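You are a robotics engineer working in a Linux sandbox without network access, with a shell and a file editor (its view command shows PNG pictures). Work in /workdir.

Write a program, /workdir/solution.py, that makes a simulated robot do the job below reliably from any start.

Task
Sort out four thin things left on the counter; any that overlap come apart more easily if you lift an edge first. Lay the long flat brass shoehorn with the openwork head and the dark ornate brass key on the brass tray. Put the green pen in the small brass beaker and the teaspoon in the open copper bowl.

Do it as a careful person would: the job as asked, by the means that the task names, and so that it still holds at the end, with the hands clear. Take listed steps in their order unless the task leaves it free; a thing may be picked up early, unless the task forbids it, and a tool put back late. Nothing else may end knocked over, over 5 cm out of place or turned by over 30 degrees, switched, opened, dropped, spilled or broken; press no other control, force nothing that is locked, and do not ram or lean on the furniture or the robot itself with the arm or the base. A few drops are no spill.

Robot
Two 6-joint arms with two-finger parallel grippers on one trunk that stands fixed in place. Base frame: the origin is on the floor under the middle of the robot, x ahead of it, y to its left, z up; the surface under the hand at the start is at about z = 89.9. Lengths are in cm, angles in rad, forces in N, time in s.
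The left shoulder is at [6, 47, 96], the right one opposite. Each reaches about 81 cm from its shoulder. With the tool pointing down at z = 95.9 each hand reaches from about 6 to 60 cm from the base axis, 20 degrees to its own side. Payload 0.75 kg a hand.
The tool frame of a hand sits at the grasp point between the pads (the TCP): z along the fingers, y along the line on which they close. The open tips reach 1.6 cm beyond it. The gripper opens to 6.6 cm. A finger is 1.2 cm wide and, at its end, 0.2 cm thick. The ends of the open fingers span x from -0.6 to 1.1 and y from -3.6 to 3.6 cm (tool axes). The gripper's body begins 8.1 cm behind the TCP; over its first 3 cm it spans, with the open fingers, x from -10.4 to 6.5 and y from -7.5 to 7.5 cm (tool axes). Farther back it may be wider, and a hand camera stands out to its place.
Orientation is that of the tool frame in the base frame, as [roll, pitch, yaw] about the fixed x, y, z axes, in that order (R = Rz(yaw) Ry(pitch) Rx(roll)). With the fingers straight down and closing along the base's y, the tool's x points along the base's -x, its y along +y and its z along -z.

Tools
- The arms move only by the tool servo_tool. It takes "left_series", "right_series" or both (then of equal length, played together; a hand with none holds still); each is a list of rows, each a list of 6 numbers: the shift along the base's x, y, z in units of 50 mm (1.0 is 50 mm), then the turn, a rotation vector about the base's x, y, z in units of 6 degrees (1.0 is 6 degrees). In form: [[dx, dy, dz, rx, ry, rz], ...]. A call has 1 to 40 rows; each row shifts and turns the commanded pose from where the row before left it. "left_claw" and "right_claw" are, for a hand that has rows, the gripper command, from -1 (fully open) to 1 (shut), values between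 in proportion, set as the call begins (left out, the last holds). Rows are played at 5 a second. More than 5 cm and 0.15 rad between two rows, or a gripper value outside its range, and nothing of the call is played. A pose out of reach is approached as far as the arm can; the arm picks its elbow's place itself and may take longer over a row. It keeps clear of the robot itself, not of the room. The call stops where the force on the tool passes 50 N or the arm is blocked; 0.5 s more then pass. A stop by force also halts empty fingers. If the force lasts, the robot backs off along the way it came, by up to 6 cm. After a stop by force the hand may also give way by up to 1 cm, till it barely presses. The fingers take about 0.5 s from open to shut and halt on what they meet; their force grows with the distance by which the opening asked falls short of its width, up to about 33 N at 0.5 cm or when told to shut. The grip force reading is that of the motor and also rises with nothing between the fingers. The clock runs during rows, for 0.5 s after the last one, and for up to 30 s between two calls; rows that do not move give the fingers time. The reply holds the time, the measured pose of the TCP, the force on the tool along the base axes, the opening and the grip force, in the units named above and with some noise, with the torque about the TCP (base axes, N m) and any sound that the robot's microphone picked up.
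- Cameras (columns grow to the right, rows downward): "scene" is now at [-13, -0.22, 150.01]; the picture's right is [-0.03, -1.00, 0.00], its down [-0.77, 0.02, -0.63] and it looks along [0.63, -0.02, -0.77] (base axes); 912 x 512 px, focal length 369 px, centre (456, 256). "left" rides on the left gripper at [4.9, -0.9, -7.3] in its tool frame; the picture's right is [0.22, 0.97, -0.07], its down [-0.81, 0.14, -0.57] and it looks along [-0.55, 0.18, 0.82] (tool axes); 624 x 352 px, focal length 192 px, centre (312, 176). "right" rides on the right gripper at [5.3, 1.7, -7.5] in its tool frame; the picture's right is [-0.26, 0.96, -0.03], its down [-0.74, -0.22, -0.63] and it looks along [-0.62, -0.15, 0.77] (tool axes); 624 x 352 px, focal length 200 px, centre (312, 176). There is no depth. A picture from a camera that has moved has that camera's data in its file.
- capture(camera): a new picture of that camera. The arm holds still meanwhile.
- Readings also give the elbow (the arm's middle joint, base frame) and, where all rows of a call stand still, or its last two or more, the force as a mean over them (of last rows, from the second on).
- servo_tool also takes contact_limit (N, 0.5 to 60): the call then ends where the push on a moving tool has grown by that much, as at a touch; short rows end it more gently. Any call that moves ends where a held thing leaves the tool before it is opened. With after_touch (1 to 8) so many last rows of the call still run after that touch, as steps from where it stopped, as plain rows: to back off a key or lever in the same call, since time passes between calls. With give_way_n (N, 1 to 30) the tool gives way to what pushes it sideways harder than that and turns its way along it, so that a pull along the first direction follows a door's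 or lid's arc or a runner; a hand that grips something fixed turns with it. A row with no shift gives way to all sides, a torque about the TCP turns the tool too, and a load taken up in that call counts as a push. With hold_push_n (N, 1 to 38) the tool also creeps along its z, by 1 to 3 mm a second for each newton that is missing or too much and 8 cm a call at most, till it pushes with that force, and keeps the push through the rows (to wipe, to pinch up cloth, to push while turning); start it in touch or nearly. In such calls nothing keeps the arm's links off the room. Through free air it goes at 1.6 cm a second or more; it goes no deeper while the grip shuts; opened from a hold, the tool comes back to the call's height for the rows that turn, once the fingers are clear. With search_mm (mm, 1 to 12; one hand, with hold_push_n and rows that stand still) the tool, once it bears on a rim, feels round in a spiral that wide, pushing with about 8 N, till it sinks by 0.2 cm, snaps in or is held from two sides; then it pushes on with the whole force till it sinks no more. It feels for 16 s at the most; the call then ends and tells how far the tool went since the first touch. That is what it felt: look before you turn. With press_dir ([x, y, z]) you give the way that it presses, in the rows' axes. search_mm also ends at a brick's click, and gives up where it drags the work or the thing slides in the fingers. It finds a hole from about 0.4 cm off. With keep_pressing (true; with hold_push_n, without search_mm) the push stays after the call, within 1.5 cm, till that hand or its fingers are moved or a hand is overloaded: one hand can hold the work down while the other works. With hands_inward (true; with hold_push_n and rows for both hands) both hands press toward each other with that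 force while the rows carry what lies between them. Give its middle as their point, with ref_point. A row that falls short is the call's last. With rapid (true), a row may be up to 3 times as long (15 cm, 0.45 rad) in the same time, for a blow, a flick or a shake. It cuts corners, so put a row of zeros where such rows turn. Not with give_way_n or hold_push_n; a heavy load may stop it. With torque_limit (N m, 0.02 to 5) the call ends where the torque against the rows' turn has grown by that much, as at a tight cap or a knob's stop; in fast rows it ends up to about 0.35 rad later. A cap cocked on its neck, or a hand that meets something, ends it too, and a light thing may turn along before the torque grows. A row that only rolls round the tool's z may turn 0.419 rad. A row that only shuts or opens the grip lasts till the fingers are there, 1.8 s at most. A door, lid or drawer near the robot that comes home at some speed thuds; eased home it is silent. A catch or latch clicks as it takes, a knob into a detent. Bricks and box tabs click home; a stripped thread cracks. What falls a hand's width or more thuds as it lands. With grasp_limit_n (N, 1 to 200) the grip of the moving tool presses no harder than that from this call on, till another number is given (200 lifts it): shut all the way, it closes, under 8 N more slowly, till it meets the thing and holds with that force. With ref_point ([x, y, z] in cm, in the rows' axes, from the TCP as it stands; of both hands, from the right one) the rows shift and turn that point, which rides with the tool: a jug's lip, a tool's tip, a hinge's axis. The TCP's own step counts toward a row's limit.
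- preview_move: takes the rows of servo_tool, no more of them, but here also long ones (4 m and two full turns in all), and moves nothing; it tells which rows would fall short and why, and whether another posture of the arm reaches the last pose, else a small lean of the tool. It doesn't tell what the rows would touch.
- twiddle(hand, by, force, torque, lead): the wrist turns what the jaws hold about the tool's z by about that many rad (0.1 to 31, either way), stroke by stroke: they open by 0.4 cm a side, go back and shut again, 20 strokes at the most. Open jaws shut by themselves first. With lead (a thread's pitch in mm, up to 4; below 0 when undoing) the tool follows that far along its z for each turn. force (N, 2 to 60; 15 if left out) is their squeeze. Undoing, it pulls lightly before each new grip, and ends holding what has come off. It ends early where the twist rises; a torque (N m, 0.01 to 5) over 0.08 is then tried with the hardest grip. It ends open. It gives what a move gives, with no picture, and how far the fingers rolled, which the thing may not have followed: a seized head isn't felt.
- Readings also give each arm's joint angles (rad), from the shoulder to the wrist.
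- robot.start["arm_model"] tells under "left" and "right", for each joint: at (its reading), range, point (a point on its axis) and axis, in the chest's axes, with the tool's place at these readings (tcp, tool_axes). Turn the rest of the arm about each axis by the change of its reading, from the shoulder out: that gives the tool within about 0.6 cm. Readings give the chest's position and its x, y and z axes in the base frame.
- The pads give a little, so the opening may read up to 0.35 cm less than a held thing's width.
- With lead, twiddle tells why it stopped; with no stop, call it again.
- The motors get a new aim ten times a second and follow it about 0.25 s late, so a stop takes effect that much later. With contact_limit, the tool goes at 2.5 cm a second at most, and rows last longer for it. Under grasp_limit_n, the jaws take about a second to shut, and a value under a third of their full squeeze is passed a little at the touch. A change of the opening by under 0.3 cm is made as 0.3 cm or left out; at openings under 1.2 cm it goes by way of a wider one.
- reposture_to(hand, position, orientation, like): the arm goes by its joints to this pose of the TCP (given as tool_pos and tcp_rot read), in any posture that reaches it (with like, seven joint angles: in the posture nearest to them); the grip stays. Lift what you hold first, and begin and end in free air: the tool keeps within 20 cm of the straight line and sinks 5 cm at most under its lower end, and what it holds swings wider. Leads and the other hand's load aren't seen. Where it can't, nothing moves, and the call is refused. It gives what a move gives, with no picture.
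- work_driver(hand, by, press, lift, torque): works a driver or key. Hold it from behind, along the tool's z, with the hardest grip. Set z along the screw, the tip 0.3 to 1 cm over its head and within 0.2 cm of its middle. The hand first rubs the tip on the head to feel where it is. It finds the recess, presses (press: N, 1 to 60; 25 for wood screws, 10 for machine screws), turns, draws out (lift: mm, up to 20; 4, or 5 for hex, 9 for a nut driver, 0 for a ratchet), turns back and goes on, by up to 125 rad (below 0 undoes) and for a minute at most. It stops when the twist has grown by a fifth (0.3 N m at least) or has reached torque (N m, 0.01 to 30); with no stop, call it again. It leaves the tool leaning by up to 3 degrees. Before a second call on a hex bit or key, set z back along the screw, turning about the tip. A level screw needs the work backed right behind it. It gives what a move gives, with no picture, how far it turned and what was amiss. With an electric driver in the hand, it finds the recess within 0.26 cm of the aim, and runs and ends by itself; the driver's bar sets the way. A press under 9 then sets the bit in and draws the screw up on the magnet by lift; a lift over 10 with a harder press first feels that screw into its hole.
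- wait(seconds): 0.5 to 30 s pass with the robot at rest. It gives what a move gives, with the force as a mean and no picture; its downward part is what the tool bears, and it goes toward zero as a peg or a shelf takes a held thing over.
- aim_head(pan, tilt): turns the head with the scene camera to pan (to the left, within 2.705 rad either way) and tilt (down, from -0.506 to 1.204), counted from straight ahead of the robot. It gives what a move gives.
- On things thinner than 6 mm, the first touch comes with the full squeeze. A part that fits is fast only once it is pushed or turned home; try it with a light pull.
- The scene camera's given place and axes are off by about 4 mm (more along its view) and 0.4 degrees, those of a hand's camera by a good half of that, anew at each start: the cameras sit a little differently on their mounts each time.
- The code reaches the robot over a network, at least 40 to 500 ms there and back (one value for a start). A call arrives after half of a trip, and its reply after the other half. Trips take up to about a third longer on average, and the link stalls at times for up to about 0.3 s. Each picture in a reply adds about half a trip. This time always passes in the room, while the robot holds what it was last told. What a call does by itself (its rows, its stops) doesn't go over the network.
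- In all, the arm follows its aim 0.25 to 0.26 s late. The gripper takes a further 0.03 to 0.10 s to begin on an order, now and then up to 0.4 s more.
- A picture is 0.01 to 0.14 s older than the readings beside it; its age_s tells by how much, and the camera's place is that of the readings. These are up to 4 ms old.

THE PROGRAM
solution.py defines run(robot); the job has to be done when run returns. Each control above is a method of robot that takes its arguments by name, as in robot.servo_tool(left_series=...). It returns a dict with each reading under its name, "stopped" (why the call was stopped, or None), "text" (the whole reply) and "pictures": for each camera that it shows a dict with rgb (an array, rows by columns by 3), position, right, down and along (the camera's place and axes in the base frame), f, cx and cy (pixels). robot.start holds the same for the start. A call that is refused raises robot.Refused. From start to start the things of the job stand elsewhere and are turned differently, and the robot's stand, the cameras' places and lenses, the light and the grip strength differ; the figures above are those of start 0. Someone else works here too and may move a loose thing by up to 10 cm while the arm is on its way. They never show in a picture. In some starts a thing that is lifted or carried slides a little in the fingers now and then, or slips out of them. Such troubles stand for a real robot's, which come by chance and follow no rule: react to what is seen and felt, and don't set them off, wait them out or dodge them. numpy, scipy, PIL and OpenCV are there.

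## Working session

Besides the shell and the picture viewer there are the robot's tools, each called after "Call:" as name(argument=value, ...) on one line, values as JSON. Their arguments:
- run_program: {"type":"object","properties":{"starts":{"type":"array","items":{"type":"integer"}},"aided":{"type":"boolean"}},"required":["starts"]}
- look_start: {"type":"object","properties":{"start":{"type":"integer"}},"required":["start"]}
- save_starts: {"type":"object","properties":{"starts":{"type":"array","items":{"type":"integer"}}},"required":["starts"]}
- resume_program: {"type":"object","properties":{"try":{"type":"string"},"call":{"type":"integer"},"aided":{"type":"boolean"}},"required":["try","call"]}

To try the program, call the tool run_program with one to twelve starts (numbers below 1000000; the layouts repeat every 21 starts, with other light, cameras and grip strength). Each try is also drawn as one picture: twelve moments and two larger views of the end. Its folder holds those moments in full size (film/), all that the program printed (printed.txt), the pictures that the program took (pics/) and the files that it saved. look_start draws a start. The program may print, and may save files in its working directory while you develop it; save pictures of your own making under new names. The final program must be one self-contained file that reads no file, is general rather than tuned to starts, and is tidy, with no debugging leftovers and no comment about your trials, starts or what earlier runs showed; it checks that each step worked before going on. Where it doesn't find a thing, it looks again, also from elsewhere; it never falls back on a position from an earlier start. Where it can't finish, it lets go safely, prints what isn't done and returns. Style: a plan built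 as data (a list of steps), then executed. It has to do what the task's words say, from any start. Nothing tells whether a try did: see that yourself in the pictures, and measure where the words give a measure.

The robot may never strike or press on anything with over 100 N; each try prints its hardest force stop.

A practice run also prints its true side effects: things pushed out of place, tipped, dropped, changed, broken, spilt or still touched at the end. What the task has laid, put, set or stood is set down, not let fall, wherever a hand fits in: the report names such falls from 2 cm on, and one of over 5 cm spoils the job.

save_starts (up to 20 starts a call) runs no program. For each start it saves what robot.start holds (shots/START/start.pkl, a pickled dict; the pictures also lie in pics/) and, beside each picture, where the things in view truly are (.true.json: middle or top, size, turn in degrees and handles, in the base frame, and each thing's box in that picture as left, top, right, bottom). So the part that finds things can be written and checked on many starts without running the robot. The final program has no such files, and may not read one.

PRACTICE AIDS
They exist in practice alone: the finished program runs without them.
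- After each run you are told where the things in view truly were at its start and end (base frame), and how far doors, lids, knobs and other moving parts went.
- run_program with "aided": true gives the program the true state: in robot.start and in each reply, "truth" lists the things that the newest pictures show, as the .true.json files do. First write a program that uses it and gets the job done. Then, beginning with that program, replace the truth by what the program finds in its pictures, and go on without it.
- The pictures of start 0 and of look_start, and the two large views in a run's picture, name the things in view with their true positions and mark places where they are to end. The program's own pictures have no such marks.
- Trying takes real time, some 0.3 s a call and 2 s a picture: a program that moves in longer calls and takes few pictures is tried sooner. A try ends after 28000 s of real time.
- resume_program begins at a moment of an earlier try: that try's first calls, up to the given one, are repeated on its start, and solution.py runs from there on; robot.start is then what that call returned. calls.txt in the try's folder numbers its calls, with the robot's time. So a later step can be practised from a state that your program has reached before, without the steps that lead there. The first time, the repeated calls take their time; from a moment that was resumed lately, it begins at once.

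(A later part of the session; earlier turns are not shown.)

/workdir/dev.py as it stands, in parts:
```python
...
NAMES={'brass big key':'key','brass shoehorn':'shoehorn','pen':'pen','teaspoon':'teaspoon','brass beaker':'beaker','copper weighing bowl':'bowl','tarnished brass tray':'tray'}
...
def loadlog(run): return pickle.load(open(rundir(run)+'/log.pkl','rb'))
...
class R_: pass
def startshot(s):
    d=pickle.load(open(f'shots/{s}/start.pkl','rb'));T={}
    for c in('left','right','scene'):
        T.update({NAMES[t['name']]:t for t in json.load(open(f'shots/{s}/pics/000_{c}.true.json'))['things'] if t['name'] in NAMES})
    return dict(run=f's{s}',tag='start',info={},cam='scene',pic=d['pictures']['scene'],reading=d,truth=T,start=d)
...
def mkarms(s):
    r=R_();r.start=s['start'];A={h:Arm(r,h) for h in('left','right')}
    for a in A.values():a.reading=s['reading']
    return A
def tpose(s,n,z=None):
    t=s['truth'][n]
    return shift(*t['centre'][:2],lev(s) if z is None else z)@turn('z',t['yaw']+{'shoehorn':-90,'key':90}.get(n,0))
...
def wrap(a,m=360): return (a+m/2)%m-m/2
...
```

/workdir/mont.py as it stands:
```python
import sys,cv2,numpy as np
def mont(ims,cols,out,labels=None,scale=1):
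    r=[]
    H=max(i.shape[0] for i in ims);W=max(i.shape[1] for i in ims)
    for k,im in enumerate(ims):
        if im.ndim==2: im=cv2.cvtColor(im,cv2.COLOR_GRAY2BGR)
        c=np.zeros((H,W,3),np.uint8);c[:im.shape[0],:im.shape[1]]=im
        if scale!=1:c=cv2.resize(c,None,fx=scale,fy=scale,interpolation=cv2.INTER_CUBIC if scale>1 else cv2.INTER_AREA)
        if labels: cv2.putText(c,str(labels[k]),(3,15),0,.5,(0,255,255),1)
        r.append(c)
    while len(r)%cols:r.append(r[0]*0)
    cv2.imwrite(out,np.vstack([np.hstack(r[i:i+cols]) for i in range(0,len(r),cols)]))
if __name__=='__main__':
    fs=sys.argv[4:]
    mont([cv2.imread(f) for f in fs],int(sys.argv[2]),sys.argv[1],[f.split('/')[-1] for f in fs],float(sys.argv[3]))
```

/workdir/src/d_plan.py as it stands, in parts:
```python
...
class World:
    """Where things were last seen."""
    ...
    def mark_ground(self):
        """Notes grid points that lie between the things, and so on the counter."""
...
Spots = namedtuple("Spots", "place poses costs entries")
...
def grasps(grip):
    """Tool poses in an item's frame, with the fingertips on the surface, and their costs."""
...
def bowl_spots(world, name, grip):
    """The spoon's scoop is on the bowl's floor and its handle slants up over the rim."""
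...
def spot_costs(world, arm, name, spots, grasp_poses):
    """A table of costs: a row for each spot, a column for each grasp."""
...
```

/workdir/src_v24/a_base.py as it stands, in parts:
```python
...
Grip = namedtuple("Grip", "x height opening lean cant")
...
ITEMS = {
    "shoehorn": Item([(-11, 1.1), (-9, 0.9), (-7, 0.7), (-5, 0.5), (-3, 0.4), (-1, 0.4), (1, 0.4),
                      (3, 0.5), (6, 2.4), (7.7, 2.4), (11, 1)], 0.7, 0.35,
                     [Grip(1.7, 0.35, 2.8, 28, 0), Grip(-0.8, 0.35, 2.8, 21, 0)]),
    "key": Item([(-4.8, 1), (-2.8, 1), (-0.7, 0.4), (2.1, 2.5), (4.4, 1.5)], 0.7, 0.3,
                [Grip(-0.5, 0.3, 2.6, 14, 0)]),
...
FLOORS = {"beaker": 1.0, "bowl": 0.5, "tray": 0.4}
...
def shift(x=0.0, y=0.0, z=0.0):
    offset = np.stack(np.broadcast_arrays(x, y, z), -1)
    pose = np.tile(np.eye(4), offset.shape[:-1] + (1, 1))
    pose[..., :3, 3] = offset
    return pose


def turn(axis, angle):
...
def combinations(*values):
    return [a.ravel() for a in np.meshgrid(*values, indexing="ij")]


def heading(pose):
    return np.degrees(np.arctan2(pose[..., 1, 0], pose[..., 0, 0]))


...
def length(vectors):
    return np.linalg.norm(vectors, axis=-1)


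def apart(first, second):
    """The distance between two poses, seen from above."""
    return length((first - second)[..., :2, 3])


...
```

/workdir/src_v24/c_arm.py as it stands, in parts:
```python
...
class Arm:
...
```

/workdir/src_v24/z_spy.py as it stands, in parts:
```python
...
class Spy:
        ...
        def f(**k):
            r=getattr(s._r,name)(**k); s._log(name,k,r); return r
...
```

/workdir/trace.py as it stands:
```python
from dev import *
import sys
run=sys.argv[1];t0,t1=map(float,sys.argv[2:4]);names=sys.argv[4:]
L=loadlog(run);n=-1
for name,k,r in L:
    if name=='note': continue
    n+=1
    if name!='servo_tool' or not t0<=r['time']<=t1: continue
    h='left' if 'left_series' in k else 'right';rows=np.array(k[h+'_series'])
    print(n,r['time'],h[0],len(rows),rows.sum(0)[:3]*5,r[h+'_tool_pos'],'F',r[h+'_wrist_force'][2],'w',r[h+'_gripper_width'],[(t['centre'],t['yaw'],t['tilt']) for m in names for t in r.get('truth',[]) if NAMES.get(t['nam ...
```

```bash
cd /workdir && python trace.py 24.190 395 430 teaspoon; python rep.py 24.191 | tail -4;  python rep.py 24.193 | tail -6; python rep.py 24.195 | tail -22
```

```text
199 395.7 r 2 [-0.09  0.02 -0.3 ] [53.95, -9.85, 91.52] F 16.8 w 2.64 [([54.2, -9.2, 90.2], -83.0, 0)]
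201 398.0 r 4 [0. 0. 0.] [53.91, -9.8, 91.17] F 8.5 w 0.17 [([53.7, -9.1, 90.7], -92.0, 67)]
203 400.3 r 5 [0.2  0.15 4.35] [53.97, -9.74, 92.49] F 1.7 w 0.17 [([53.7, -9.1, 92.0], -92.0, 66)]
204 402.1 r 5 [0.01 0.01 1.68] [53.98, -9.81, 93.84] F -8.3 w 0.17 [([53.7, -9.1, 93.3], -92.0, 66)]
206 407.9 r 23 [ 9.3  11.09  8.47] [63.43, 1.37, 104.7] F 6.3 w 0.17 [([62.7, 3.0, 104.3], -142.0, 93)]
207 410.0 r 6 [-0.19  0.   -2.39] [63.44, 1.53, 100.02] F 1.6 w 0.01 [([62.5, 3.0, 99.8], -143.0, 94)]
208 412.2 r 7 [-0.2  -0.16  2.59] [63.26, 1.34, 101.2] F -9.2 w 0.0 [([62.4, 2.8, 101.0], -143.0, 94)]
209 413.8 r 4 [-0.02  0.03  1.41] [63.12, 1.32, 106.18] F -4.7 w 0.0 [([62.3, 2.8, 106.0], -143.0, 94)]
210 416.2 r 4 [0. 0. 0.] [63.09, 1.31, 106.55] F -5.0 w 1.7 [([65.4, 4.6, 93.2], -75.0, 35)]
211 418.0 r 5 [-0.14 -0.11  1.2 ] [63.16, 1.35, 105.69] F -2.7 w 1.7 [([65.4, 4.6, 93.2], -75.0, 35)]
212 419.8 r 5 [-0.2  -0.14  1.46] [63.2, 1.33, 105.74] F 3.0 w 1.7 [([65.4, 4.6, 93.2], -75.0, 35)]
213 421.6 r 5 [-0.21 -0.16  1.41] [63.06, 1.17, 107.15] F 4.7 w 1.7 [([65.4, 4.6, 93.2], -75.0, 35)]
214 423.2 r 4 [-1.14 -1.49  0.68] [61.73, -0.02, 108.13] F 6.9 w 2.5 [([65.4, 4.6, 93.2], -75.0, 35)]
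215 425.0 r 5 [-0.27 -0.19  1.5 ] [61.6, -0.28, 109.44] F 1.4 w 2.5 [([65.4, 4.6, 93.2], -75.0, 35)]
216 427.2 r 7 [-2.31 -3.    3.29] [59.41, -3.06, 113.46] F 6.3 w 2.5 [([65.4, 4.6, 93.2], -75.0, 35)]
   pen l>beaker c1.7 g-2.6 l7 c-4 s+1| 0.57 0.55 0.56 0.56 0.54 e[-0.2 -0.1 -0. ] w0.86 off[ 0.2 -0.1] pen[-0.3 -0.7 -0.6] H0.44 pen[-0.3 -0.7 -0.6] m0.61/0.0 m0.42/0.1 down dz0.1 sag0.1 w0.86 err[-0.7 -0.7 -0.5] 
 #177 t309  co.50 be.50 bo.59 tr.49 peV.21 pe.09A.07T.09 te.62A.62T.34 sh.46A.47T.48 ke.51A.52T.51  lev 0.14 [0.15 0.01]
   teaspoon l>bowl c6.3 g0.3 l15 c-13 s+1| 0.54 0.59 0.59 0.55 0.56 e[-0.2  0.  -0. ] w0.13 off[0.2 0.5] !!!check_hold t353 it is not between the fingers !!!bring t353 it is not between the fingers 
 #206 t364  co.50 be.51 bo.57 tr.49 peV.20 pe.12A.13T.09 teV.41 te.34A.17T.34 sh.46A.45T.48 ke.55A.56T.55  lev 0.14 [0.12 0.52]
   pen l>beaker c2.3 g-2.6 l-13 c-5 s-1| 0.58 0.69 0.68 0.67 0.52 e[ 0.2  0.  -0.1] w1.08 off[1.9 1.4] pen[ 0.5  0.8 -1.2] H0.28 H0.35 H0.34 pen[ 1.1  0.  -0.8] m0.70/0.1 m0.64/0.2 down dz0.7 sag-1.6 w1.06 err[ 0.8  0.1 -0.4] 
 #148 t254  co.52 be.62 bo.57 tr.36 peV.19 pe.12A.06T.08 te.63A.63T.14 sh.50A.53T.54 ke.57A.59T.58  lev 0.17 [0.41 1.37]
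   teaspoon l>bowl c6.6 g-2.2 l24 c-13 s+1| 0.59 0.38 0.30 0.39 0.19 e[ 0.1 -1.   0.3] !!!check_hold t292 it is not between the fingers !!!take t292 it is not between the fingers 
 #174 t306  co.53 be.62 bo.57 tr.35 peV.23 pe.09A.05T.05 te.68A.68T.12 sh.51A.54T.58 ke.60A.60T.60  lev 0.17 [1.14 1.54] BAD beaker [1.49 1.81]
   teaspoon l>bowl c7.8 g-2.2 l-32 c14 s-1| 0.69 0.63 0.53 0.47 0.49 e[0.1 0.3 0. ] w0.16 off[2.  1.4] m0.58/0.1 m0.39/0.6 down dz-0.6 sag2.9 w0.16 err[-1.   0.3  0.1] 
 #214 t375  co.52 be.61 bo.55 tr.34 peV.19 pe.13A.07T.06 teV.55 te.16A.18T.12 sh.51A.54T.58 ke.60A.60T.60  lev 0.17 [0.54 1.44]
== 24.195
 #4 t10  co.50 be.64 bo.54 tr.63 pe.64A.13T.07 te.69A.12T.20 sh.55A.37T.11 ke.59A.13T.19  lev -0.20 [ 0.04 -0.45]
 #23 t45  co.50 be.62 bo.54 tr.62 pe.64A.64T.08 te.70A.70T.19 sh.55A.55T.13 ke.62A.62T.20  lev -0.09 [-0.01 -0.48]
   shoehorn r>tray c2.0 g1.7 l-21 c-1 s+1| 0.56 0.53 0.29 0.26 0.20 e[-0.2 -0.1  0.4] w0.71 off[ 0.3 -0.4] m0.47/0.2 m0.39/0.5 down dz-0.0 sag0.8 w0.71 err[-0.2 -0.3 -0.1] 
 #62 t102  co.51 be.63 bo.54 tr.53 pe.64A.64T.07 te.69A.69T.19 sh.51A.44T.49 ke.61A.62T.19  lev -0.09 [ 0.19 -0.8 ]
   key r>tray c2.4 g-0.5 l-7 c2 s-1| 0.60 0.65 0.38 0.32 0.24 e[ 0.5 -0.1 -0. ] w0.88 off[-0.2 -0.1] m0.37/0.3 m0.24/0.3 down dz-0.0 sag0.4 w0.88 err[-0.3 -0.5 -0.1] 
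 #99 t155  co.51 be.64 bo.54 tr.40 pe.64A.64T.07 te.69A.69T.24 sh.51A.42T.45 ke.55A.56T.55  lev -0.09 [-0.18 -0.58]
   pen l>beaker c1.6 g-2.6 l7 c3 s+1| 0.64 0.70 0.66 0.66 0.62 e[ 0. -0.  0.] w1.11 off[ 0.6 -0.1] pen[ 1.3 -0.   0.4] H0.40 H0.42 pen[ 0.9 -0.1 -0.1] m0.63/0.2 m0.46/0.1 down dz0.1 sag-0.1 w1.01 err[ 1.1 -0.   0. ] 
 #149 t231  co.50 be.56 bo.54 tr.40 peV.24 pe.12A.07T.07 te.69A.70T.25 sh.52A.42T.45 ke.57A.57T.57  lev -0.09 [ 0.65 -0.65]
   teaspoon r>bowl c9.9 g0.3 l-12 c-15 s+1| 0.62 0.71 0.56 0.50 0.47 e[ 0.3 -0.1  0.1] w0.48 off[0.2 0.3] !!!has_moved t270 the bowl is no longer to be seen !!!bring t270 the bowl is no longer to be seen m0.22/68.6 m0.22/68.6 down dz0.1 sag-0.1 w0.48 bowl moved [ 8.1 -2. ]
 #188 t292  co.51 be.57 bo.53 tr.41 peV.23 pe.13A.06T.07 te.71A.71T.25 sh.51A.41T.46 ke.52A.52T.52  lev -0.09 [ 0.27 -0.06]
   teaspoon r>counter c30.0 g0.3 l-8 c-1 s+1| 0.71 0.70 0.68 0.62 0.58 e[ 0.1 -0.1  0.2] w0.48 off[ 0.3 -0. ] m0.52/61.4 m0.52/61.4 down dz0.3 sag-0.9 w0.48 
 #223 t343  co.50 be.55 bo.54 tr.41 peV.25 pe.13A.06T.07 te.72A.72T.24 sh.52A.42T.46 ke.56A.56T.56  lev -0.09 [ 0.48 -0.46]
 #224 t343  co.50 be.57 bo.54 tr.41 peV.22 pe.14A.06T.07 te.72A.72T.25 sh.51A.42T.46 ke.55A.56T.55  lev -0.09 [ 0.48 -0.42]
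 #225 t343  co.50 be.56 bo.53 tr.39 peV.22 pe.14A.06T.07 te.72A.72T.25 sh.50A.42T.46 ke.56A.56T.56  lev -0.09 [ 0.47 -0.42]
 #226 t343  co.49 be.56 bo.53 tr.40 peV.23 pe.14A.06T.07 te.72A.72T.26 sh.52A.42T.45 ke.56A.57T.56  lev -0.09 [ 0.48 -0.43]
 #227 t343  co.51 be.58 bo.54 tr.41 peV.22 pe.14A.06T.07 te.72A.72T.26 sh.53A.43T.45 ke.56A.57T.56  lev -0.09 [ 0.49 -0.42]
 #228 t343  co.50 be.57 bo.53 tr.41 peV.22 pe.14A.06T.07 te.72A.72T.26 sh.50A.42T.45 ke.56A.56T.56  lev -0.09 [ 0.48 -0.42]
 #229 t343  co.50 be.56 bo.53 tr.41 peV.24 pe.14A.06T.07 te.72A.72T.26 sh.54A.42T.46 ke.53A.54T.53  lev -0.09 [ 0.47 -0.39]
 #230 t343  co.50 be.57 bo.54 tr.40 peV.22 pe.14A.06T.07 te.72A.72T.25 sh.49A.43T.45 ke.56A.56T.56  lev -0.09 [ 0.49 -0.43]
```

```bash
cd /workdir && cat dev.py; cat > t33.py <<'E'
from dev import *
import sys
# every reading with nearly shut jaws while something is believed held; is the item truly near the tool?
for a in sys.argv[1:]:
  for d in sorted(glob.glob('runs/%03d_*'%int(a))):
    run=a+'.'+d.split('start')[1]
    try: L=loadlog(run)
    except Exception as e: continue
    held=None;T={};n=-1;out=[];prev=None
    for name,k,r in L:
        if name=='note':
            if 'held' in r: held=r['held'];side=r['route'] and r['route']['side']
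            if k=='<straddle': held=r['args'][0]
            continue
        n+=1
        for t in r.get('truth',[]):
            if t['name'] in NAMES:T[NAMES[t['name']]]=t
        if name=='servo_tool' and held and held in T:
            w=r[side+'_gripper_width']
            if w<=0.1 or r['stopped']:
                out.append('  #%d t%.0f %s w%.2f(prev %s) f%.1f toolz %.1f itemz %.1f tilt %s %s'%(n,r['time'],held,w,prev,r[side+'_grasp_force'],r[side+'_tool_pos'][2],T[held]['centre'][2],T[held]['tilt'],(r['stopped'] or '')[:70]))
            prev=w
    if out: print(run);print('\n'.join(out))
E
python t33.py 16 17 18 19 20 21 22 23 24
```

```text
import numpy as np,cv2,pickle,json,glob
from scipy.spatial.transform import Rotation as Rot
from mont import mont
np.set_printoptions(precision=2,suppress=True,linewidth=200)
def project(p,P):
    d=np.asarray(P,float)-p['position']; z=d@p['along']
    z=np.where(z>1e-3,z,1e-3)
    return np.stack([p['cx']+p['f']*(d@p['right'])/z-.5,p['cy']+p['f']*(d@p['down'])/z-.5],-1)
def rect(p,z,x0,x1,y0,y1,res):
    xs=np.arange(x1,x0,-res);ys=np.arange(y1,y0,-res)
    X,Y=np.meshgrid(xs,ys,indexing='ij')
    uv=project(p,np.stack([X,Y,X*0+z],-1)).astype(np.float32)
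    im=cv2.remap(np.ascontiguousarray(p['rgb'][...,::-1]),uv[...,0],uv[...,1],cv2.INTER_CUBIC)
    return im,(lambda q:(int(round((y1-q[1])/res)),int(round((x1-q[0])/res))))
def axis(t):
    a=t['yaw']+(-90 if t['name']=='brass shoehorn' else 90 if t['name']=='brass big key' else 0)
    L,W=(t['size'][2],t['size'][0]) if t['name'] in('brass shoehorn','brass big key') else t['size'][:2]
    return np.radians(a),L,W
def drawtruth(im,px,truth):
    for t in truth:
        if 'size' not in t: continue
        a,L,W=axis(t);u=np.array([np.cos(a),np.sin(a)]);v=np.array([-u[1],u[0]]);c=np.array(t['centre'][:2])
        cv2.polylines(im,[np.array([px(c+i*u*L/2+j*v*W/2) for i,j in((1,1),(1,-1),(-1,-1),(-1,1))])],True,(255,255,0),1)
        cv2.line(im,px(c),px(c+u*L/2),(255,0,0),1)
def itemview(p,t,z,L,W,res=0.025,off=(0,0,0),grid=True):
    a,_,_=axis(t);a+=np.radians(off[2]);u=np.array([np.cos(a),np.sin(a),0]);v=np.array([-u[1],u[0],0]);c=np.array([*t['centre'][:2],z])+off[0]*u+off[1]*v
    U,V=np.meshgrid(np.arange(-L,L,res),np.arange(W,-W,-res))
    uv=project(p,c+U[...,None]*u+V[...,None]*v).astype(np.float32)
    im=cv2.remap(np.ascontiguousarray(p['rgb'][...,::-1]),uv[...,0],uv[...,1],cv2.INTER_CUBIC)
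    if grid:
        for i in range(-int(L),int(L)+1):
            for j in range(-int(W),int(W)+1):
                cv2.circle(im,(int((i+L)/res),int((W-j)/res)),1 if i%5 or j%5 else 3,(255,255,0),-1)
    return im
NAMES={'brass big key':'key','brass shoehorn':'shoehorn','pen':'pen','teaspoon':'teaspoon','brass beaker':'beaker','copper weighing bowl':'bowl','tarnished brass tray':'tray'}
def shots(run):
    """every picture of a run with tag, readings and truth"""
    L=loadlog(run);T={};tag=('start',{});out=[]
    for name,k,r in L:
        if name=='note': tag=(k,r);continue
        if name=='start': start=r
        if 'time' in r: q=r
        for t in r.get('truth',[]):
            if t['name'] in NAMES: T[NAMES[t['name']]]=t
        for c,p in r['pictures'].items():
            p['rgb']=cv2.imdecode(p['rgb'],1)
            out.append(dict(run=run,tag=tag[0],info=tag[1],cam=c,pic=p,reading=q,truth=dict(T),start=start))
    return out

def rundir(run):
    run=str(run)
    if '.' in run: a,b=run.split('.');return f'runs/{int(a):03d}_start{b}'
    return glob.glob(f'runs/{int(run):03d}_*')[0]
def loadlog(run): return pickle.load(open(rundir(run)+'/log.pkl','rb'))
def bright(p,g=.7): return (255*(p['rgb'][...,::-1]/255)**g).astype(np.uint8).copy()
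class R_: pass
def startshot(s):
    d=pickle.load(open(f'shots/{s}/start.pkl','rb'));T={}
    for c in('left','right','scene'):
        T.update({NAMES[t['name']]:t for t in json.load(open(f'shots/{s}/pics/000_{c}.true.json'))['things'] if t['name'] in NAMES})
    return dict(run=f's{s}',tag='start',info={},cam='scene',pic=d['pictures']['scene'],reading=d,truth=T,start=d)
exec(''.join(open(f'src/{f}.py').read() for f in('a_base','c_arm','b_vision','d_plan')))
def mkarms(s):
    r=R_();r.start=s['start'];A={h:Arm(r,h) for h in('left','right')}
    for a in A.values():a.reading=s['reading']
    return A
def tpose(s,n,z=None):
    t=s['truth'][n]
    return shift(*t['centre'][:2],lev(s) if z is None else z)@turn('z',t['yaw']+{'shoehorn':-90,'key':90}.get(n,0))
def lev(s): return s['truth']['beaker']['foot_top_z'][0]
def mkview(s):
    v=View(s['pic']);A=mkarms(s)
    if s['cam']=='scene':
        for a in A.values(): v.hide_balls(*a.outline(a.pose,a.opening))
    else: v.hide_fingers(A[s['cam']])
    return v
def draw(im,v,n,pose,k=1,col=(255,255,0)):
    o=np.array([p[:3] for p in OUTLINES[n]],float);o=np.r_[o,o[::-1]*[1,-1,1]]
    cv2.polylines(im,[np.int32((v.project(apply(pose,o))+.5)*k*16)],True,col,1,cv2.LINE_AA,4)
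def wrap(a,m=360): return (a+m/2)%m-m/2
STARTS=[s for s in range(62) if s%21!=20]
def contrasts(v,n,pose):
    p,m=probes(n,v.margin(n,pose));c=v.sample(apply(pose,p.reshape(-1,3))[None]).reshape(p.shape)
    c=c.reshape(-1,2,2,3);return c[...,0,:]-c[...,1,:],p.reshape(-1,2,2,3)
def visible(v,n,pose): return np.isfinite(contrasts(v,n,pose)[0][...,0]).mean()
RUNS=['4.0','5.1','5.2','5.3','5.4','5.6','5.16']
def showfit(s,v,n,m,size=(470,300)):
    p,w=probes(n,v.pixel_size(m.pose));P=apply(m.pose,p.reshape(-1,3));c=v.sample(P[None]).reshape(-1,4,4);e=np.einsum('mkc,mc->mk',c,w);uv=v.project(P).reshape(-1,4,2)
    lo,hi=uv.min((0,1)),uv.max((0,1));k=min(np.divide(size,(hi-lo)*1.4+6));o=(lo+hi)/2-np.divide(size,2*k)
    im=cv2.warpAffine(bright(s['pic']),np.float32([[k,0,-k*o[0]],[0,k,-k*o[1]]]),size,flags=cv2.INTER_CUBIC)
    for q,x in zip(uv,e):
        for j in(0,2):
            d=x[j]-x[j+1];cv2.line(im,*np.int32((q[j:j+2]-o)*k),(255,0,0) if np.isnan(d) else (0,255,0) if d>.5 else (0,255,255) if d>.15 else (0,0,255),1)
    return im
21.49
  #86 t149 key w0.00(prev 0.86) f19.8 toolz 96.7 itemz 90.2 tilt 89 stopped in row 6 (right hand): the held thing left the tool; the comma
22.22
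  #101 t176 key w0.00(prev 0.86) f26.6 toolz 93.0 itemz 89.7 tilt 89 stopped in row 5 (right hand): the held thing left the tool; the comma
  #264 t468 teaspoon w0.00(prev 0.18) f25.5 toolz 102.7 itemz 90.2 tilt 18 stopped in row 7 (right hand): the held thing left the tool; the comma
23.43
  #123 t201 pen w0.00(prev 1.08) f25.8 toolz 102.9 itemz 90.1 tilt 54 stopped in row 6 (left hand): the held thing left the tool; the comman
23.58
  #87 t158 key w0.00(prev 0.93) f22.9 toolz 97.5 itemz 90.7 tilt 89 stopped in row 7 (right hand): the held thing left the tool; the comma
  #116 t206 key w0.00(prev 1.01) f24.3 toolz 96.3 itemz 90.7 tilt 89 stopped in row 3 (right hand): the held thing left the tool; the comma
24.190
  #90 t182 key w0.00(prev 0.87) f16.9 toolz 92.6 itemz 89.7 tilt 89 stopped in row 5 (right hand): the held thing left the tool; the comma
  #207 t410 teaspoon w0.01(prev 0.17) f20.4 toolz 100.0 itemz 99.8 tilt 94 
  #208 t412 teaspoon w0.00(prev 0.01) f19.8 toolz 101.2 itemz 101.0 tilt 94 
  #209 t414 teaspoon w0.00(prev 0.0) f20.5 toolz 106.2 itemz 106.0 tilt 94 
24.191
  #48 t90 shoehorn w0.00(prev 0.7) f26.0 toolz 103.1 itemz 90.3 tilt 89 stopped in row 5 (right hand): the held thing left the tool; the comma
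  #125 t214 key w0.00(prev 0.86) f22.9 toolz 93.3 itemz 90.5 tilt 89 stopped in row 2 (right hand): the held thing left the tool; the comma
  #199 t350 teaspoon w0.00(prev 0.13) f29.5 toolz 103.7 itemz 104.1 tilt 75 
  #200 t352 teaspoon w0.00(prev 0.0) f29.7 toolz 101.0 itemz 101.4 tilt 76 
  #201 t353 teaspoon w0.00(prev 0.0) f29.6 toolz 102.4 itemz 102.8 tilt 76 
24.193
  #168 t292 teaspoon w0.00(prev 2.16) f23.5 toolz 91.8 itemz 91.0 tilt 18 
24.205
  #45 t85 shoehorn w0.00(prev 0.74) f18.3 toolz 103.2 itemz 90.7 tilt 89 stopped in row 5 (right hand): the held thing left the tool; the comma
```

```bash
cd /workdir && cat t15.py; cat > t34.py <<'E'
from dev import *
import sys
L=loadlog('24.195')
start=L[0][2]
for p in start['pictures'].values(): p['rgb']=cv2.imdecode(p['rgb'],1)
st=[r for n,k,r in L if n=='note' and k=='<survey'][-1]
r=R_();r.start=start;A=[Arm(r,h) for h in('left','right')]
W=World(st['level'],start['pictures']['scene']['position']);W.poses=dict(st['poses']);W.delivered={'pen','key','shoehorn'};W.mark_ground()
for n,p in W.poses.items(): print(n,p[:3,3],heading(p).round())
for a in A:
    print(a.side,a.shoulder,apart(W.poses['bowl'],shift(*a.shoulder)))
a=A[0]
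b0=W.poses['bowl'].copy();u=(b0[:3,3]-a.shoulder)*[1,1,0];u/=length(u)
for d in range(64,80):
    W.poses['bowl']=shift(*(a.shoulder+u*d)[:2],W.level)
    o=[]
    for g in ITEMS['teaspoon'].grips:
        P,c=grasps(g);s=bowl_spots(W,'teaspoon',g);t=spot_costs(W,a,'teaspoon',s,P)+c
        o.append('%d %.1f'%(np.isfinite(t).any(0).sum(),t.min()))
    print(d,o)
print('layouts: nearest-shoulder distance of bowl / beaker / tray')
for s in range(20):
    S=startshot(s);A=mkarms(S)
    print(s,[min(apart(tpose(S,n),shift(*a.shoulder)) for a in A.values()).round(1) for n in('bowl','beaker','tray','teaspoon','pen','key','shoehorn')],tpose(S,'bowl')[:2,3],tpose(S,'beaker')[:2,3])
E
python t34.py
```

```text
"""planner coverage when things are moved"""
from dev import *
import sys
rng=np.random.default_rng(1);N=int(sys.argv[1]);fails=Counter();tot=Counter();det=Counter();ex={}
def pts(n,p):
    if n in ITEMS: b=item_balls(n);return apply(p,b[:,:3])[:,:2],b[:,3]
    if n in WALLS: return p[None,:2,3],np.array([WALLS[n][-1][0]])
    g=np.column_stack(combinations(np.arange(-12,12.1,2),np.arange(-8,8.1,2),[0]));return apply(p,g)[:,:2],np.ones(len(g))
def free(P,n):
    a,ra=pts(n,P[n])
    if (a[:,0]+ra).max()>P['tray0'][0,3]+11 or a[:,0].min()<P['counter edge'][0,3]+1: return False
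    return all((length(a[:,None]-b)-ra[:,None]-rb).min()>.3 for m in P if m not in(n,'counter edge','tray0') for b,rb in [pts(m,P[m])])
for st in range(20):
    s=startshot(st);A=list(mkarms(s).values());P0={k:tpose(s,k) for k in s['truth']}
    P0['counter edge']=mkview(s).find('counter edge',lev(s)).pose
    W=World(lev(s),s['pic']['position']);W.poses=dict(P0);W.mark_ground();line='%2d'%st
    for step in PLAN:
        W.poses=dict(P0);r=plan_route(W,A,step,[]);g=P0[step.item]@r.grasp
        line+=' | %s>%s %.1f g%+.0f l%+3.0f c%+3.0f s%+.0f t%2.0f'%(r.arm.side[0],r.place[:2],r.cost,r.grip.x,np.degrees(np.arcsin(g[2,0])),np.degrees(np.arcsin(g[2,1])),r.grasp[0,0],np.degrees(np.arcsin(abs(r.spot[2,0]))))
        for n in step:
            for i in range(N):
                for _ in range(200):
                    a=rng.uniform(0,6.28);P=dict(P0);P[n]=shift(*rng.uniform(4,10)*np.array([np.cos(a),np.sin(a)]))@P0[n]@turn('z',rng.uniform(-20,20))
                    if free(dict(P,tray0=P0['tray']),n):break
                else: continue
                W.poses=P;key=(step.item,n);tot[key]+=1
                try: det[key]+=plan_route(W,A,step,[]).place=='counter'
                except Setback: fails[key]+=1;ex.setdefault(key,[]).append((st,*P[n][:2,3].round().astype(int).tolist(),int(heading(P[n]))))
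        if step.place=='tray': P0[step.item]=shift(*r.spot[:2,3],lev(s))@turn('z',heading(r.spot))
        else: del P0[step.item];W.delivered.add(step.item)
    if len(sys.argv)>2: print(line)
for k in tot: print(k,tot[k],'fail',fails[k],'detour',det[k],ex.get(k,[])[:8])
counter edge [28.17  0.21 90.11] 5.0
beaker [56.7  18.61 90.11] 27.0
bowl [68.84  3.66 90.11] 6.0
tray [ 62.68 -18.43  90.11] 82.0
teaspoon [36.15 -0.03 90.11] -90.0
shoehorn [ 63.47 -18.48  90.51] -126.0
key [ 59.49 -14.54  90.51] 69.0
left [ 5.99 46.99 96.02] 76.33878653188242
right [  5.99 -47.01  96.02] 80.72605780725152
64 ['131 10.2', '73 8.3']
65 ['111 12.2', '71 8.5']
66 ['81 13.7', '69 6.7']
67 ['43 16.2', '68 7.6']
68 ['14 19.6', '58 6.7']
69 ['8 20.8', '45 7.5']
70 ['2 22.9', '33 8.7']
71 ['0 inf', '28 8.0']
72 ['0 inf', '19 8.8']
73 ['0 inf', '13 8.9']
74 ['0 inf', '6 11.1']
75 ['0 inf', '1 19.1']
76 ['0 inf', '2 18.2']
77 ['0 inf', '1 21.3']
78 ['0 inf', '0 inf']
79 ['0 inf', '0 inf']
layouts: nearest-shoulder distance of bowl / beaker / tray
0 [np.float64(71.4), np.float64(57.5), np.float64(59.4), np.float64(58.6), np.float64(56.6), np.float64(44.7), np.float64(53.2)] [63.3 -4.5] [57.8 22.2]
1 [np.float64(74.0), np.float64(58.3), np.float64(65.6), np.float64(61.2), np.float64(41.7), np.float64(49.1), np.float64(55.4)] [64.8  2.1] [58.8 22.2]
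2 [np.float64(62.4), np.float64(57.7), np.float64(64.8), np.float64(63.0), np.float64(37.7), np.float64(51.4), np.float64(60.0)] [56.5 10.4] [58.  21.9]
3 [np.float64(69.9), np.float64(52.3), np.float64(61.2), np.float64(61.3), np.float64(52.6), np.float64(46.9), np.float64(56.2)] [60.2  2.9] [50.4 19.3]
4 [np.float64(68.3), np.float64(51.6), np.float64(61.2), np.float64(59.4), np.float64(51.7), np.float64(45.7), np.float64(54.0)] [59.2  4.2] [54.  28.2]
5 [np.float64(70.7), np.float64(66.0), np.float64(64.9), np.float64(62.2), np.float64(51.2), np.float64(49.0), np.float64(56.7)] [59.7  1.1] [62.7 13.2]
6 [np.float64(68.0), np.float64(57.5), np.float64(63.7), np.float64(61.6), np.float64(38.2), np.float64(48.2), np.float64(56.1)] [60.1  5.8] [56.1 18.8]
7 [np.float64(68.8), np.float64(59.7), np.float64(65.9), np.float64(62.3), np.float64(41.4), np.float64(53.1), np.float64(59.3)] [63.7  9.6] [61.2 24.3]
8 [np.float64(68.9), np.float64(72.9), np.float64(64.6), np.float64(58.5), np.float64(49.4), np.float64(46.9), np.float64(52.5)] [60.2 -4.5] [66.3  6.1]
9 [np.float64(62.8), np.float64(64.2), np.float64(67.2), np.float64(61.0), np.float64(37.4), np.float64(55.3), np.float64(56.9)] [59.1 13.4] [65.8 23.7]
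10 [np.float64(67.3), np.float64(55.7), np.float64(58.7), np.float64(59.9), np.float64(35.0), np.float64(45.3), np.float64(55.1)] [57.3  3.4] [57.3 25.2]
11 [np.float64(67.1), np.float64(64.8), np.float64(65.3), np.float64(63.4), np.float64(48.1), np.float64(50.2), np.float64(57.7)] [58.6  5.3] [62.5 15.2]
12 [np.float64(68.7), np.float64(54.8), np.float64(59.4), np.float64(59.3), np.float64(51.9), np.float64(45.3), np.float64(54.2)] [60.   4.5] [54.1 20.7]
13 [np.float64(64.7), np.float64(62.4), np.float64(61.7), np.float64(62.8), np.float64(44.1), np.float64(48.5), np.float64(57.9)] [59.5 10.7] [62.8 21.2]
14 [np.float64(68.8), np.float64(52.1), np.float64(60.9), np.float64(59.6), np.float64(44.1), np.float64(45.7), np.float64(54.3)] [60.5  5.1] [53.5 25.5]
15 [np.float64(69.9), np.float64(60.9), np.float64(58.4), np.float64(57.9), np.float64(46.9), np.float64(43.8), np.float64(52.9)] [59.7  2.3] [61.1 21. ]
16 [np.float64(69.9), np.float64(63.1), np.float64(63.6), np.float64(64.7), np.float64(50.7), np.float64(50.2), np.float64(60.0)] [61.5  4.5] [62.8 19.6]
17 [np.float64(69.9), np.float64(65.8), np.float64(59.7), np.float64(57.5), np.float64(42.7), np.float64(44.1), np.float64(52.0)] [57.8  0.1] [62.8 13.7]
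18 [np.float64(70.7), np.float64(57.8), np.float64(62.6), np.float64(57.3), np.float64(51.6), np.float64(45.3), np.float64(51.4)] [61.7 -3.4] [51.2 11. ]
19 [np.float64(72.1), np.float64(63.8), np.float64(65.9), np.float64(59.4), np.float64(58.5), np.float64(48.6), np.float64(53.3)] [66.2 -7.4] [62.8 18. ]
```

```bash
cd /workdir && cat > t35.py <<'E'
from dev import *
import sys
# moves by the other person, from the truth logs
for a in range(8,25):
  for d in sorted(glob.glob('runs/%03d_*'%a)):
    run='%d.%s'%(a,d.split('start')[1])
    try: L=loadlog(run)
    except Exception as e: continue
    held=None;T={};cur=None;t=0;skip=set()
    for name,k,r in L:
        if name=='note':
            if k=='>take': cur=r['args'][0]
            if k=='<straddle': skip.add(cur)
            if k=='<survey': skip=set()
            continue
        t=r.get('time',t)
        for x in r.get('truth',[]):
            if x['name'] in NAMES:
                n=NAMES[x['name']]
                if n in T and n not in skip and length(np.subtract(x['centre'],T[n]['centre'])[:2])>3:
                    D=lambda c:min(length(np.subtract(c[:2],[6,s*47])) for s in(-1,1))
                    print(run,'t%.0f'%t,'during',cur,':',n,T[n]['centre'][:2],'->',x['centre'][:2],'way %.1f'%length(np.subtract(x['centre'],T[n]['centre'])[:2]),'dist %.0f->%.0f'%(D(T[n]['centre']),D(x['centre'])),'yaw',wrap(x['yaw']-T[n]['yaw']))
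                T[n]=x
E
python t35.py; ls runs | wc -l; python - <<'E'
import pickle
d=pickle.load(open('/workdir/shots/0/start.pkl','rb'));print(d['arm_model']['left']['range'])
E
```

```text
8.1 t51 during None : shoehorn [45.6, -11.3] -> [48.7, -11.3] way 3.1 dist 53->56 yaw -15.0
9.2 t305 during teaspoon : teaspoon [49.4, 2.1] -> [41.9, -2.0] way 8.5 dist 62->58 yaw 5.0
10.9 t703 during teaspoon : bowl [59.1, 13.4] -> [67.8, 13.7] way 8.7 dist 63->70 yaw 3.0
12.13 t72 during shoehorn : key [41.1, -13.5] -> [41.3, -16.6] way 3.1 dist 49->47 yaw 27.0
12.14 t111 during key : key [42.0, -18.8] -> [37.6, -13.0] way 7.3 dist 46->46 yaw 3.0
12.4 t260 during teaspoon : teaspoon [49.3, -6.3] -> [39.0, -9.0] way 10.6 dist 59->50 yaw 16.0
13.16 t109 during key : key [44.8, -15.1] -> [43.6, -21.2] way 6.2 dist 50->46 yaw 10.0
13.17 t235 during teaspoon : bowl [57.8, 0.1] -> [52.6, 6.7] way 8.4 dist 70->62 yaw 2.0
13.18 t302 during pen : pen [38.1, 6.6] -> [39.0, 12.0] way 5.5 dist 52->48 yaw 0.0
13.21 t111 during key : key [44.7, -24.6] -> [42.7, -16.7] way 8.1 dist 45->48 yaw 17.0
14.18 t191 during pen : pen [38.1, 6.6] -> [39.7, -2.7] way 9.4 dist 52->56 yaw 1.0
14.40 t105 during key : key [51.7, -30.6] -> [44.6, -35.0] way 8.4 dist 49->40 yaw 2.0
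15.25 t130 during key : key [42.9, -20.0] -> [38.2, -26.6] way 8.1 dist 46->38 yaw 5.0
15.42 t59 during shoehorn : teaspoon [52.8, -11.8] -> [51.1, -4.5] way 7.5 dist 59->62 yaw 1.0
15.50 t169 during key : key [48.9, -27.7] -> [43.7, -25.4] way 5.7 dist 47->43 yaw 1.0
15.54 t169 during pen : pen [40.8, 8.5] -> [48.6, 14.1] way 9.6 dist 52->54 yaw -1.0
21.117 t116 during key : key [41.0, -18.3] -> [37.6, -23.2] way 6.0 dist 45->40 yaw 4.0
21.46 t174 during pen : pen [28.9, 0.7] -> [34.2, -0.1] way 5.4 dist 52->55 yaw 0.0
21.49 t82 during shoehorn : key [44.7, -10.7] -> [47.5, -12.8] way 3.5 dist 53->54 yaw 7.0
22.22 t578 during teaspoon : bowl [64.8, 2.1] -> [67.9, 9.3] way 7.8 dist 74->72 yaw -4.0
22.37 t264 during pen : pen [48.6, 19.6] -> [42.7, 24.8] way 7.9 dist 51->43 yaw -1.0
23.22 t126 during key : key [49.2, -23.4] -> [47.5, -16.9] way 6.7 dist 49->51 yaw 13.0
23.48 t297 during teaspoon : bowl [60.1, 5.8] -> [66.0, 3.8] way 6.2 dist 68->74 yaw 1.0
24.190 t134 during key : key [49.2, -23.4] -> [46.9, -14.2] way 9.5 dist 49->52 yaw -16.0
24.195 t247 during teaspoon : bowl [60.1, 5.8] -> [68.2, 3.8] way 8.3 dist 68->76 yaw 2.0
24.198 t126 during key : key [43.6, -6.6] -> [41.3, 1.4] way 8.3 dist 55->58 yaw -23.0
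24.199 t199 during pen : pen [33.7, 25.6] -> [29.6, 21.7] way 5.7 dist 35->35 yaw 1.0
77
[[-3.05433, 3.05433], [-1.81514, 1.22173], [0.0, 0.0], [0.03491, 3.10669], [-3.05433, 3.05433], [-1.8326, 2.19911], [-3.05433, 3.05433]]
```

```bash
cd /workdir && cat > t36.py <<'E'
from dev import *
import dev,sys,time
L=loadlog('24.195')
start=L[0][2]
st=[r for n,k,r in L if n=='note' and k=='<survey'][-1]
r=R_();r.start=start;A=[Arm(r,h) for h in('left','right')]
W=World(st['level'],start['pictures']['scene']['position']);W.poses=dict(st['poses']);W.delivered={'pen','key','shoehorn'};W.mark_ground()
a=A[0]
def spots(world,tilts,rises,backs):
    yaw, tilt, roll, rise, back = combinations(np.arange(0, 360, 15), tilts, np.arange(-60, 61, 15),rises,backs)
    base = world.poses["bowl"] @ turn("z", yaw)
    scoop = np.hypot(2.1 * np.sin(np.radians(tilt)), 0.7 * np.cos(np.radians(tilt)))
    poses = (base @ shift(np.minimum(tilt / 27,2.2)-back, 0, FLOORS["bowl"] + scoop+rise) @ turn("y", tilt) @ turn("x", roll) @ shift(-4.7, 0, -1))
    return Spots("bowl", poses, (roll / 40) ** 2 + ((tilt - 36) / 12) ** 2+5*rise+back, np.tile([-1, 0, 6.0], (len(yaw), 1))-np.outer(rise,[0,0,1])),np.c_[yaw,tilt,roll,rise,back]
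b0=W.poses['bowl'].copy();u=(b0[:3,3]-a.shoulder)*[1,1,0];u/=length(u)
G=ITEMS['teaspoon'].grips[1]
for beaker in (1,0):
  if not beaker: del W.poses['beaker']
  for nm,t_,ri,ba,g in [('now',range(36,61,6),[0],[0],G),('tilt',range(36,79,6),[0],[0],G),('rise',range(36,61,6),[0,1.5],[0],G),('back',range(36,61,6),[0],[0,2],G),('end',range(36,61,6),[0],[0],Grip(-4.7,.35,2.6,35,7))]:
    print(beaker,nm,end=': ')
    for d in range(74,84,1):
        W.poses['bowl']=shift(*(a.shoulder+u*d)[:2],W.level)
        P,c=grasps(g);s,par=spots(W,list(t_),ri,ba);t=spot_costs(W,a,'teaspoon',s,P)+c
        i=t.min(1).argmin()
        print('%d:%d/%.0f'%(d,np.isfinite(t).any(0).sum(),t.min()),*([par[i,:3].astype(int)] if np.isfinite(t.min()) and d%2==0 else []),end=' ')
    print()
E
python t36.py
```

```text
1 now: 74:6/11 [ 75  48 -45] 75:1/19 76:2/18 [210  60  30] 77:1/21 78:0/inf 79:0/inf 80:0/inf 81:0/inf 82:0/inf 83:0/inf 
1 tilt: 74:7/11 [ 75  48 -45] 75:5/19 76:2/18 [210  60  30] 77:1/21 78:0/inf 79:0/inf 80:0/inf 81:0/inf 82:0/inf 83:0/inf 
1 rise: 74:28/11 [ 75  48 -45] 75:20/16 76:10/18 [ 60  48 -60] 77:2/21 78:0/inf 79:0/inf 80:0/inf 81:0/inf 82:0/inf 83:0/inf 
1 back: 74:14/11 [ 75  48 -45] 75:10/14 76:8/16 [ 45  48 -60] 77:2/21 78:0/inf 79:0/inf 80:0/inf 81:0/inf 82:0/inf 83:0/inf 
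1 end: 74:17/6 [ 60  36 -60] 75:7/7 76:3/10 [ 45  36 -60] 77:0/inf 78:0/inf 79:0/inf 80:0/inf 81:0/inf 82:0/inf 83:0/inf 
0 now: 74:80/5 [ 75  54 -45] 75:70/6 76:60/7 [ 60  54 -60] 77:39/9 78:19/12 [240  54  60] 79:0/inf 80:0/inf 81:0/inf 82:0/inf 83:0/inf 
0 tilt: 74:81/5 [ 75  54 -45] 75:72/6 76:66/7 [ 60  54 -60] 77:48/9 78:34/12 [105  66 -15] 79:13/15 80:2/20 [135  78   0] 81:0/inf 82:0/inf 83:0/inf 
0 rise: 74:90/5 [ 75  54 -45] 75:83/6 76:77/7 [ 60  54 -60] 77:64/9 78:40/12 [240  54  60] 79:5/19 80:0/inf 81:0/inf 82:0/inf 83:0/inf 
0 back: 74:84/5 [ 75  54 -45] 75:80/6 76:72/7 [ 60  54 -60] 77:63/9 78:32/12 [240  54  60] 79:19/17 80:0/inf 81:0/inf 82:0/inf 83:0/inf 
0 end: 74:51/4 [240  42  60] 75:43/4 76:38/5 [ 45  42 -60] 77:23/5 78:3/12 [ 60  48 -60] 79:0/inf 80:0/inf 81:0/inf 82:0/inf 83:0/inf 
```

```bash
cd /workdir && cat t29.py; python t29.py teaspoon 21 22 23 24; ls runs/024_start190; cat runs/024_start190/printed.txt
```

```text
"""state at release against rest"""
from dev import *
import sys
for a in sys.argv[2:]:
  for run in [a+'.'+d.split('start')[1] for d in sorted(glob.glob('runs/%03d_*'%int(a)))]:
    try: L=loadlog(run)
    except Exception: continue
    T={}
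    for name,k,r in L:
        if name!='note':
            for t in r.get('truth',[]):
                if t['name'] in NAMES:T[NAMES[t['name']]]=t
            continue
        it=sys.argv[1];v=dict(PLAN)[it]
        if k=='>take' and T: c0=np.array(T[v]['centre'])
        if k=='>let_go' and r['held']==it and T: A=T[it];ro=r['route']
        if k=='>let_go': h=r['held']
        if k=='<let_go' and h==it and T and ro['place']==v:
            B=T[it];z=T['tray']['foot_top_z'][0]
            print(run,ro['side'][0],'plan t%.0f'%np.degrees(np.arcsin(abs(ro['spot'][2,0]))),'tilt',A['tilt'],B['tilt'],'foot %.1f %.1f'%(A['foot_top_z'][0]-z,B['foot_top_z'][0]-z),'fall %.1f'%(A['centre'][2]-B['centre'][2]),'moved %.1f'%length(c0-T[v]['centre']))
21.117 r plan t60 tilt 60 32 foot 0.1 -0.7 fall 3.0 moved 0.1
21.155 r plan t36 tilt 39 30 foot -0.7 -0.4 fall 0.3 moved 0.0
21.166 r plan t52 tilt 52 31 foot -0.1 -0.6 fall 2.2 moved 0.0
21.174 r plan t52 tilt 56 34 foot -0.2 -0.7 fall 2.3 moved 0.0
21.185 r plan t52 tilt 58 33 foot 0.4 -0.7 fall 2.9 moved 0.1
21.24 r plan t52 tilt 49 35 foot 0.5 -0.7 fall 2.6 moved 0.0
21.46 l plan t44 tilt 59 29 foot 0.6 -0.4 fall 3.2 moved 0.0
21.49 l plan t44 tilt 64 32 foot -0.8 -0.7 fall 1.5 moved 0.0
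22.155 r plan t42 tilt 39 31 foot -0.7 -0.5 fall 0.5 moved 0.4
22.22 r plan t60 tilt 18 18 foot -0.5 -0.5 fall 0.0 moved 0.0
22.22 l plan t48 tilt 55 29 foot -0.8 -0.4 fall 1.6 moved 0.1
22.37 r plan t48 tilt 60 30 foot -0.1 -0.5 fall 2.2 moved 0.0
23.22 r plan t60 tilt 95 30 foot -0.6 -0.6 fall 1.7 moved 1.5
23.32 r plan t48 tilt 48 33 foot -0.6 -0.6 fall 1.5 moved 0.0
23.35 l plan t42 tilt 60 29 foot -0.4 -0.4 fall 1.9 moved 0.1
23.43 r plan t60 tilt 74 34 foot -0.7 -0.7 fall 2.0 moved 0.0
23.48 r plan t60 tilt 78 72 foot -0.2 -0.3 fall 0.2 moved 0.0
23.58 l plan t54 tilt 55 33 foot -0.6 -0.6 fall 1.8 moved 0.4
24.189 r plan t48 tilt 43 30 foot -0.5 -0.5 fall 1.2 moved 0.0
24.190 r plan t60 tilt 94 35 foot 10.4 -0.8 fall 12.8 moved 0.0
24.191 l plan t42 tilt 76 29 foot 6.8 -0.5 fall 9.2 moved 0.0
24.192 r plan t54 tilt 53 29 foot 0.1 -0.4 fall 2.5 moved 0.0
24.193 l plan t42 tilt 18 18 foot -0.4 -0.4 fall 0.0 moved 0.0
24.193 l plan t42 tilt 65 29 foot -0.8 -0.4 fall 1.6 moved 0.0
24.194 r plan t48 tilt 48 31 foot 0.6 -0.6 fall 2.5 moved 0.0
24.196 l plan t48 tilt 65 29 foot -0.5 -0.5 fall 2.0 moved 0.0
24.197 r plan t42 tilt 42 36 foot -0.1 -0.6 fall 1.1 moved 0.0
24.198 l plan t42 tilt 87 29 foot 0.0 -0.4 fall 1.4 moved 0.3
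24.199 l plan t48 tilt 55 33 foot -0.3 -0.6 fall 2.1 moved 0.0
24.205 l plan t54 tilt 52 30 foot -0.5 -0.5 fall 1.9 moved 0.0
calls.txt
film
film.png
log.pkl
pics
printed.txt
solution.py
The key: it is not where it was seen
The key: stopped in row 5 (right hand): the held thing left the tool; the commanded pose is now the measured one
The teaspoon: it is not between the fingers
Done: shoehorn to the tray
Done: key to the tray
Done: pen to the beaker
Done: teaspoon to the bowl
```

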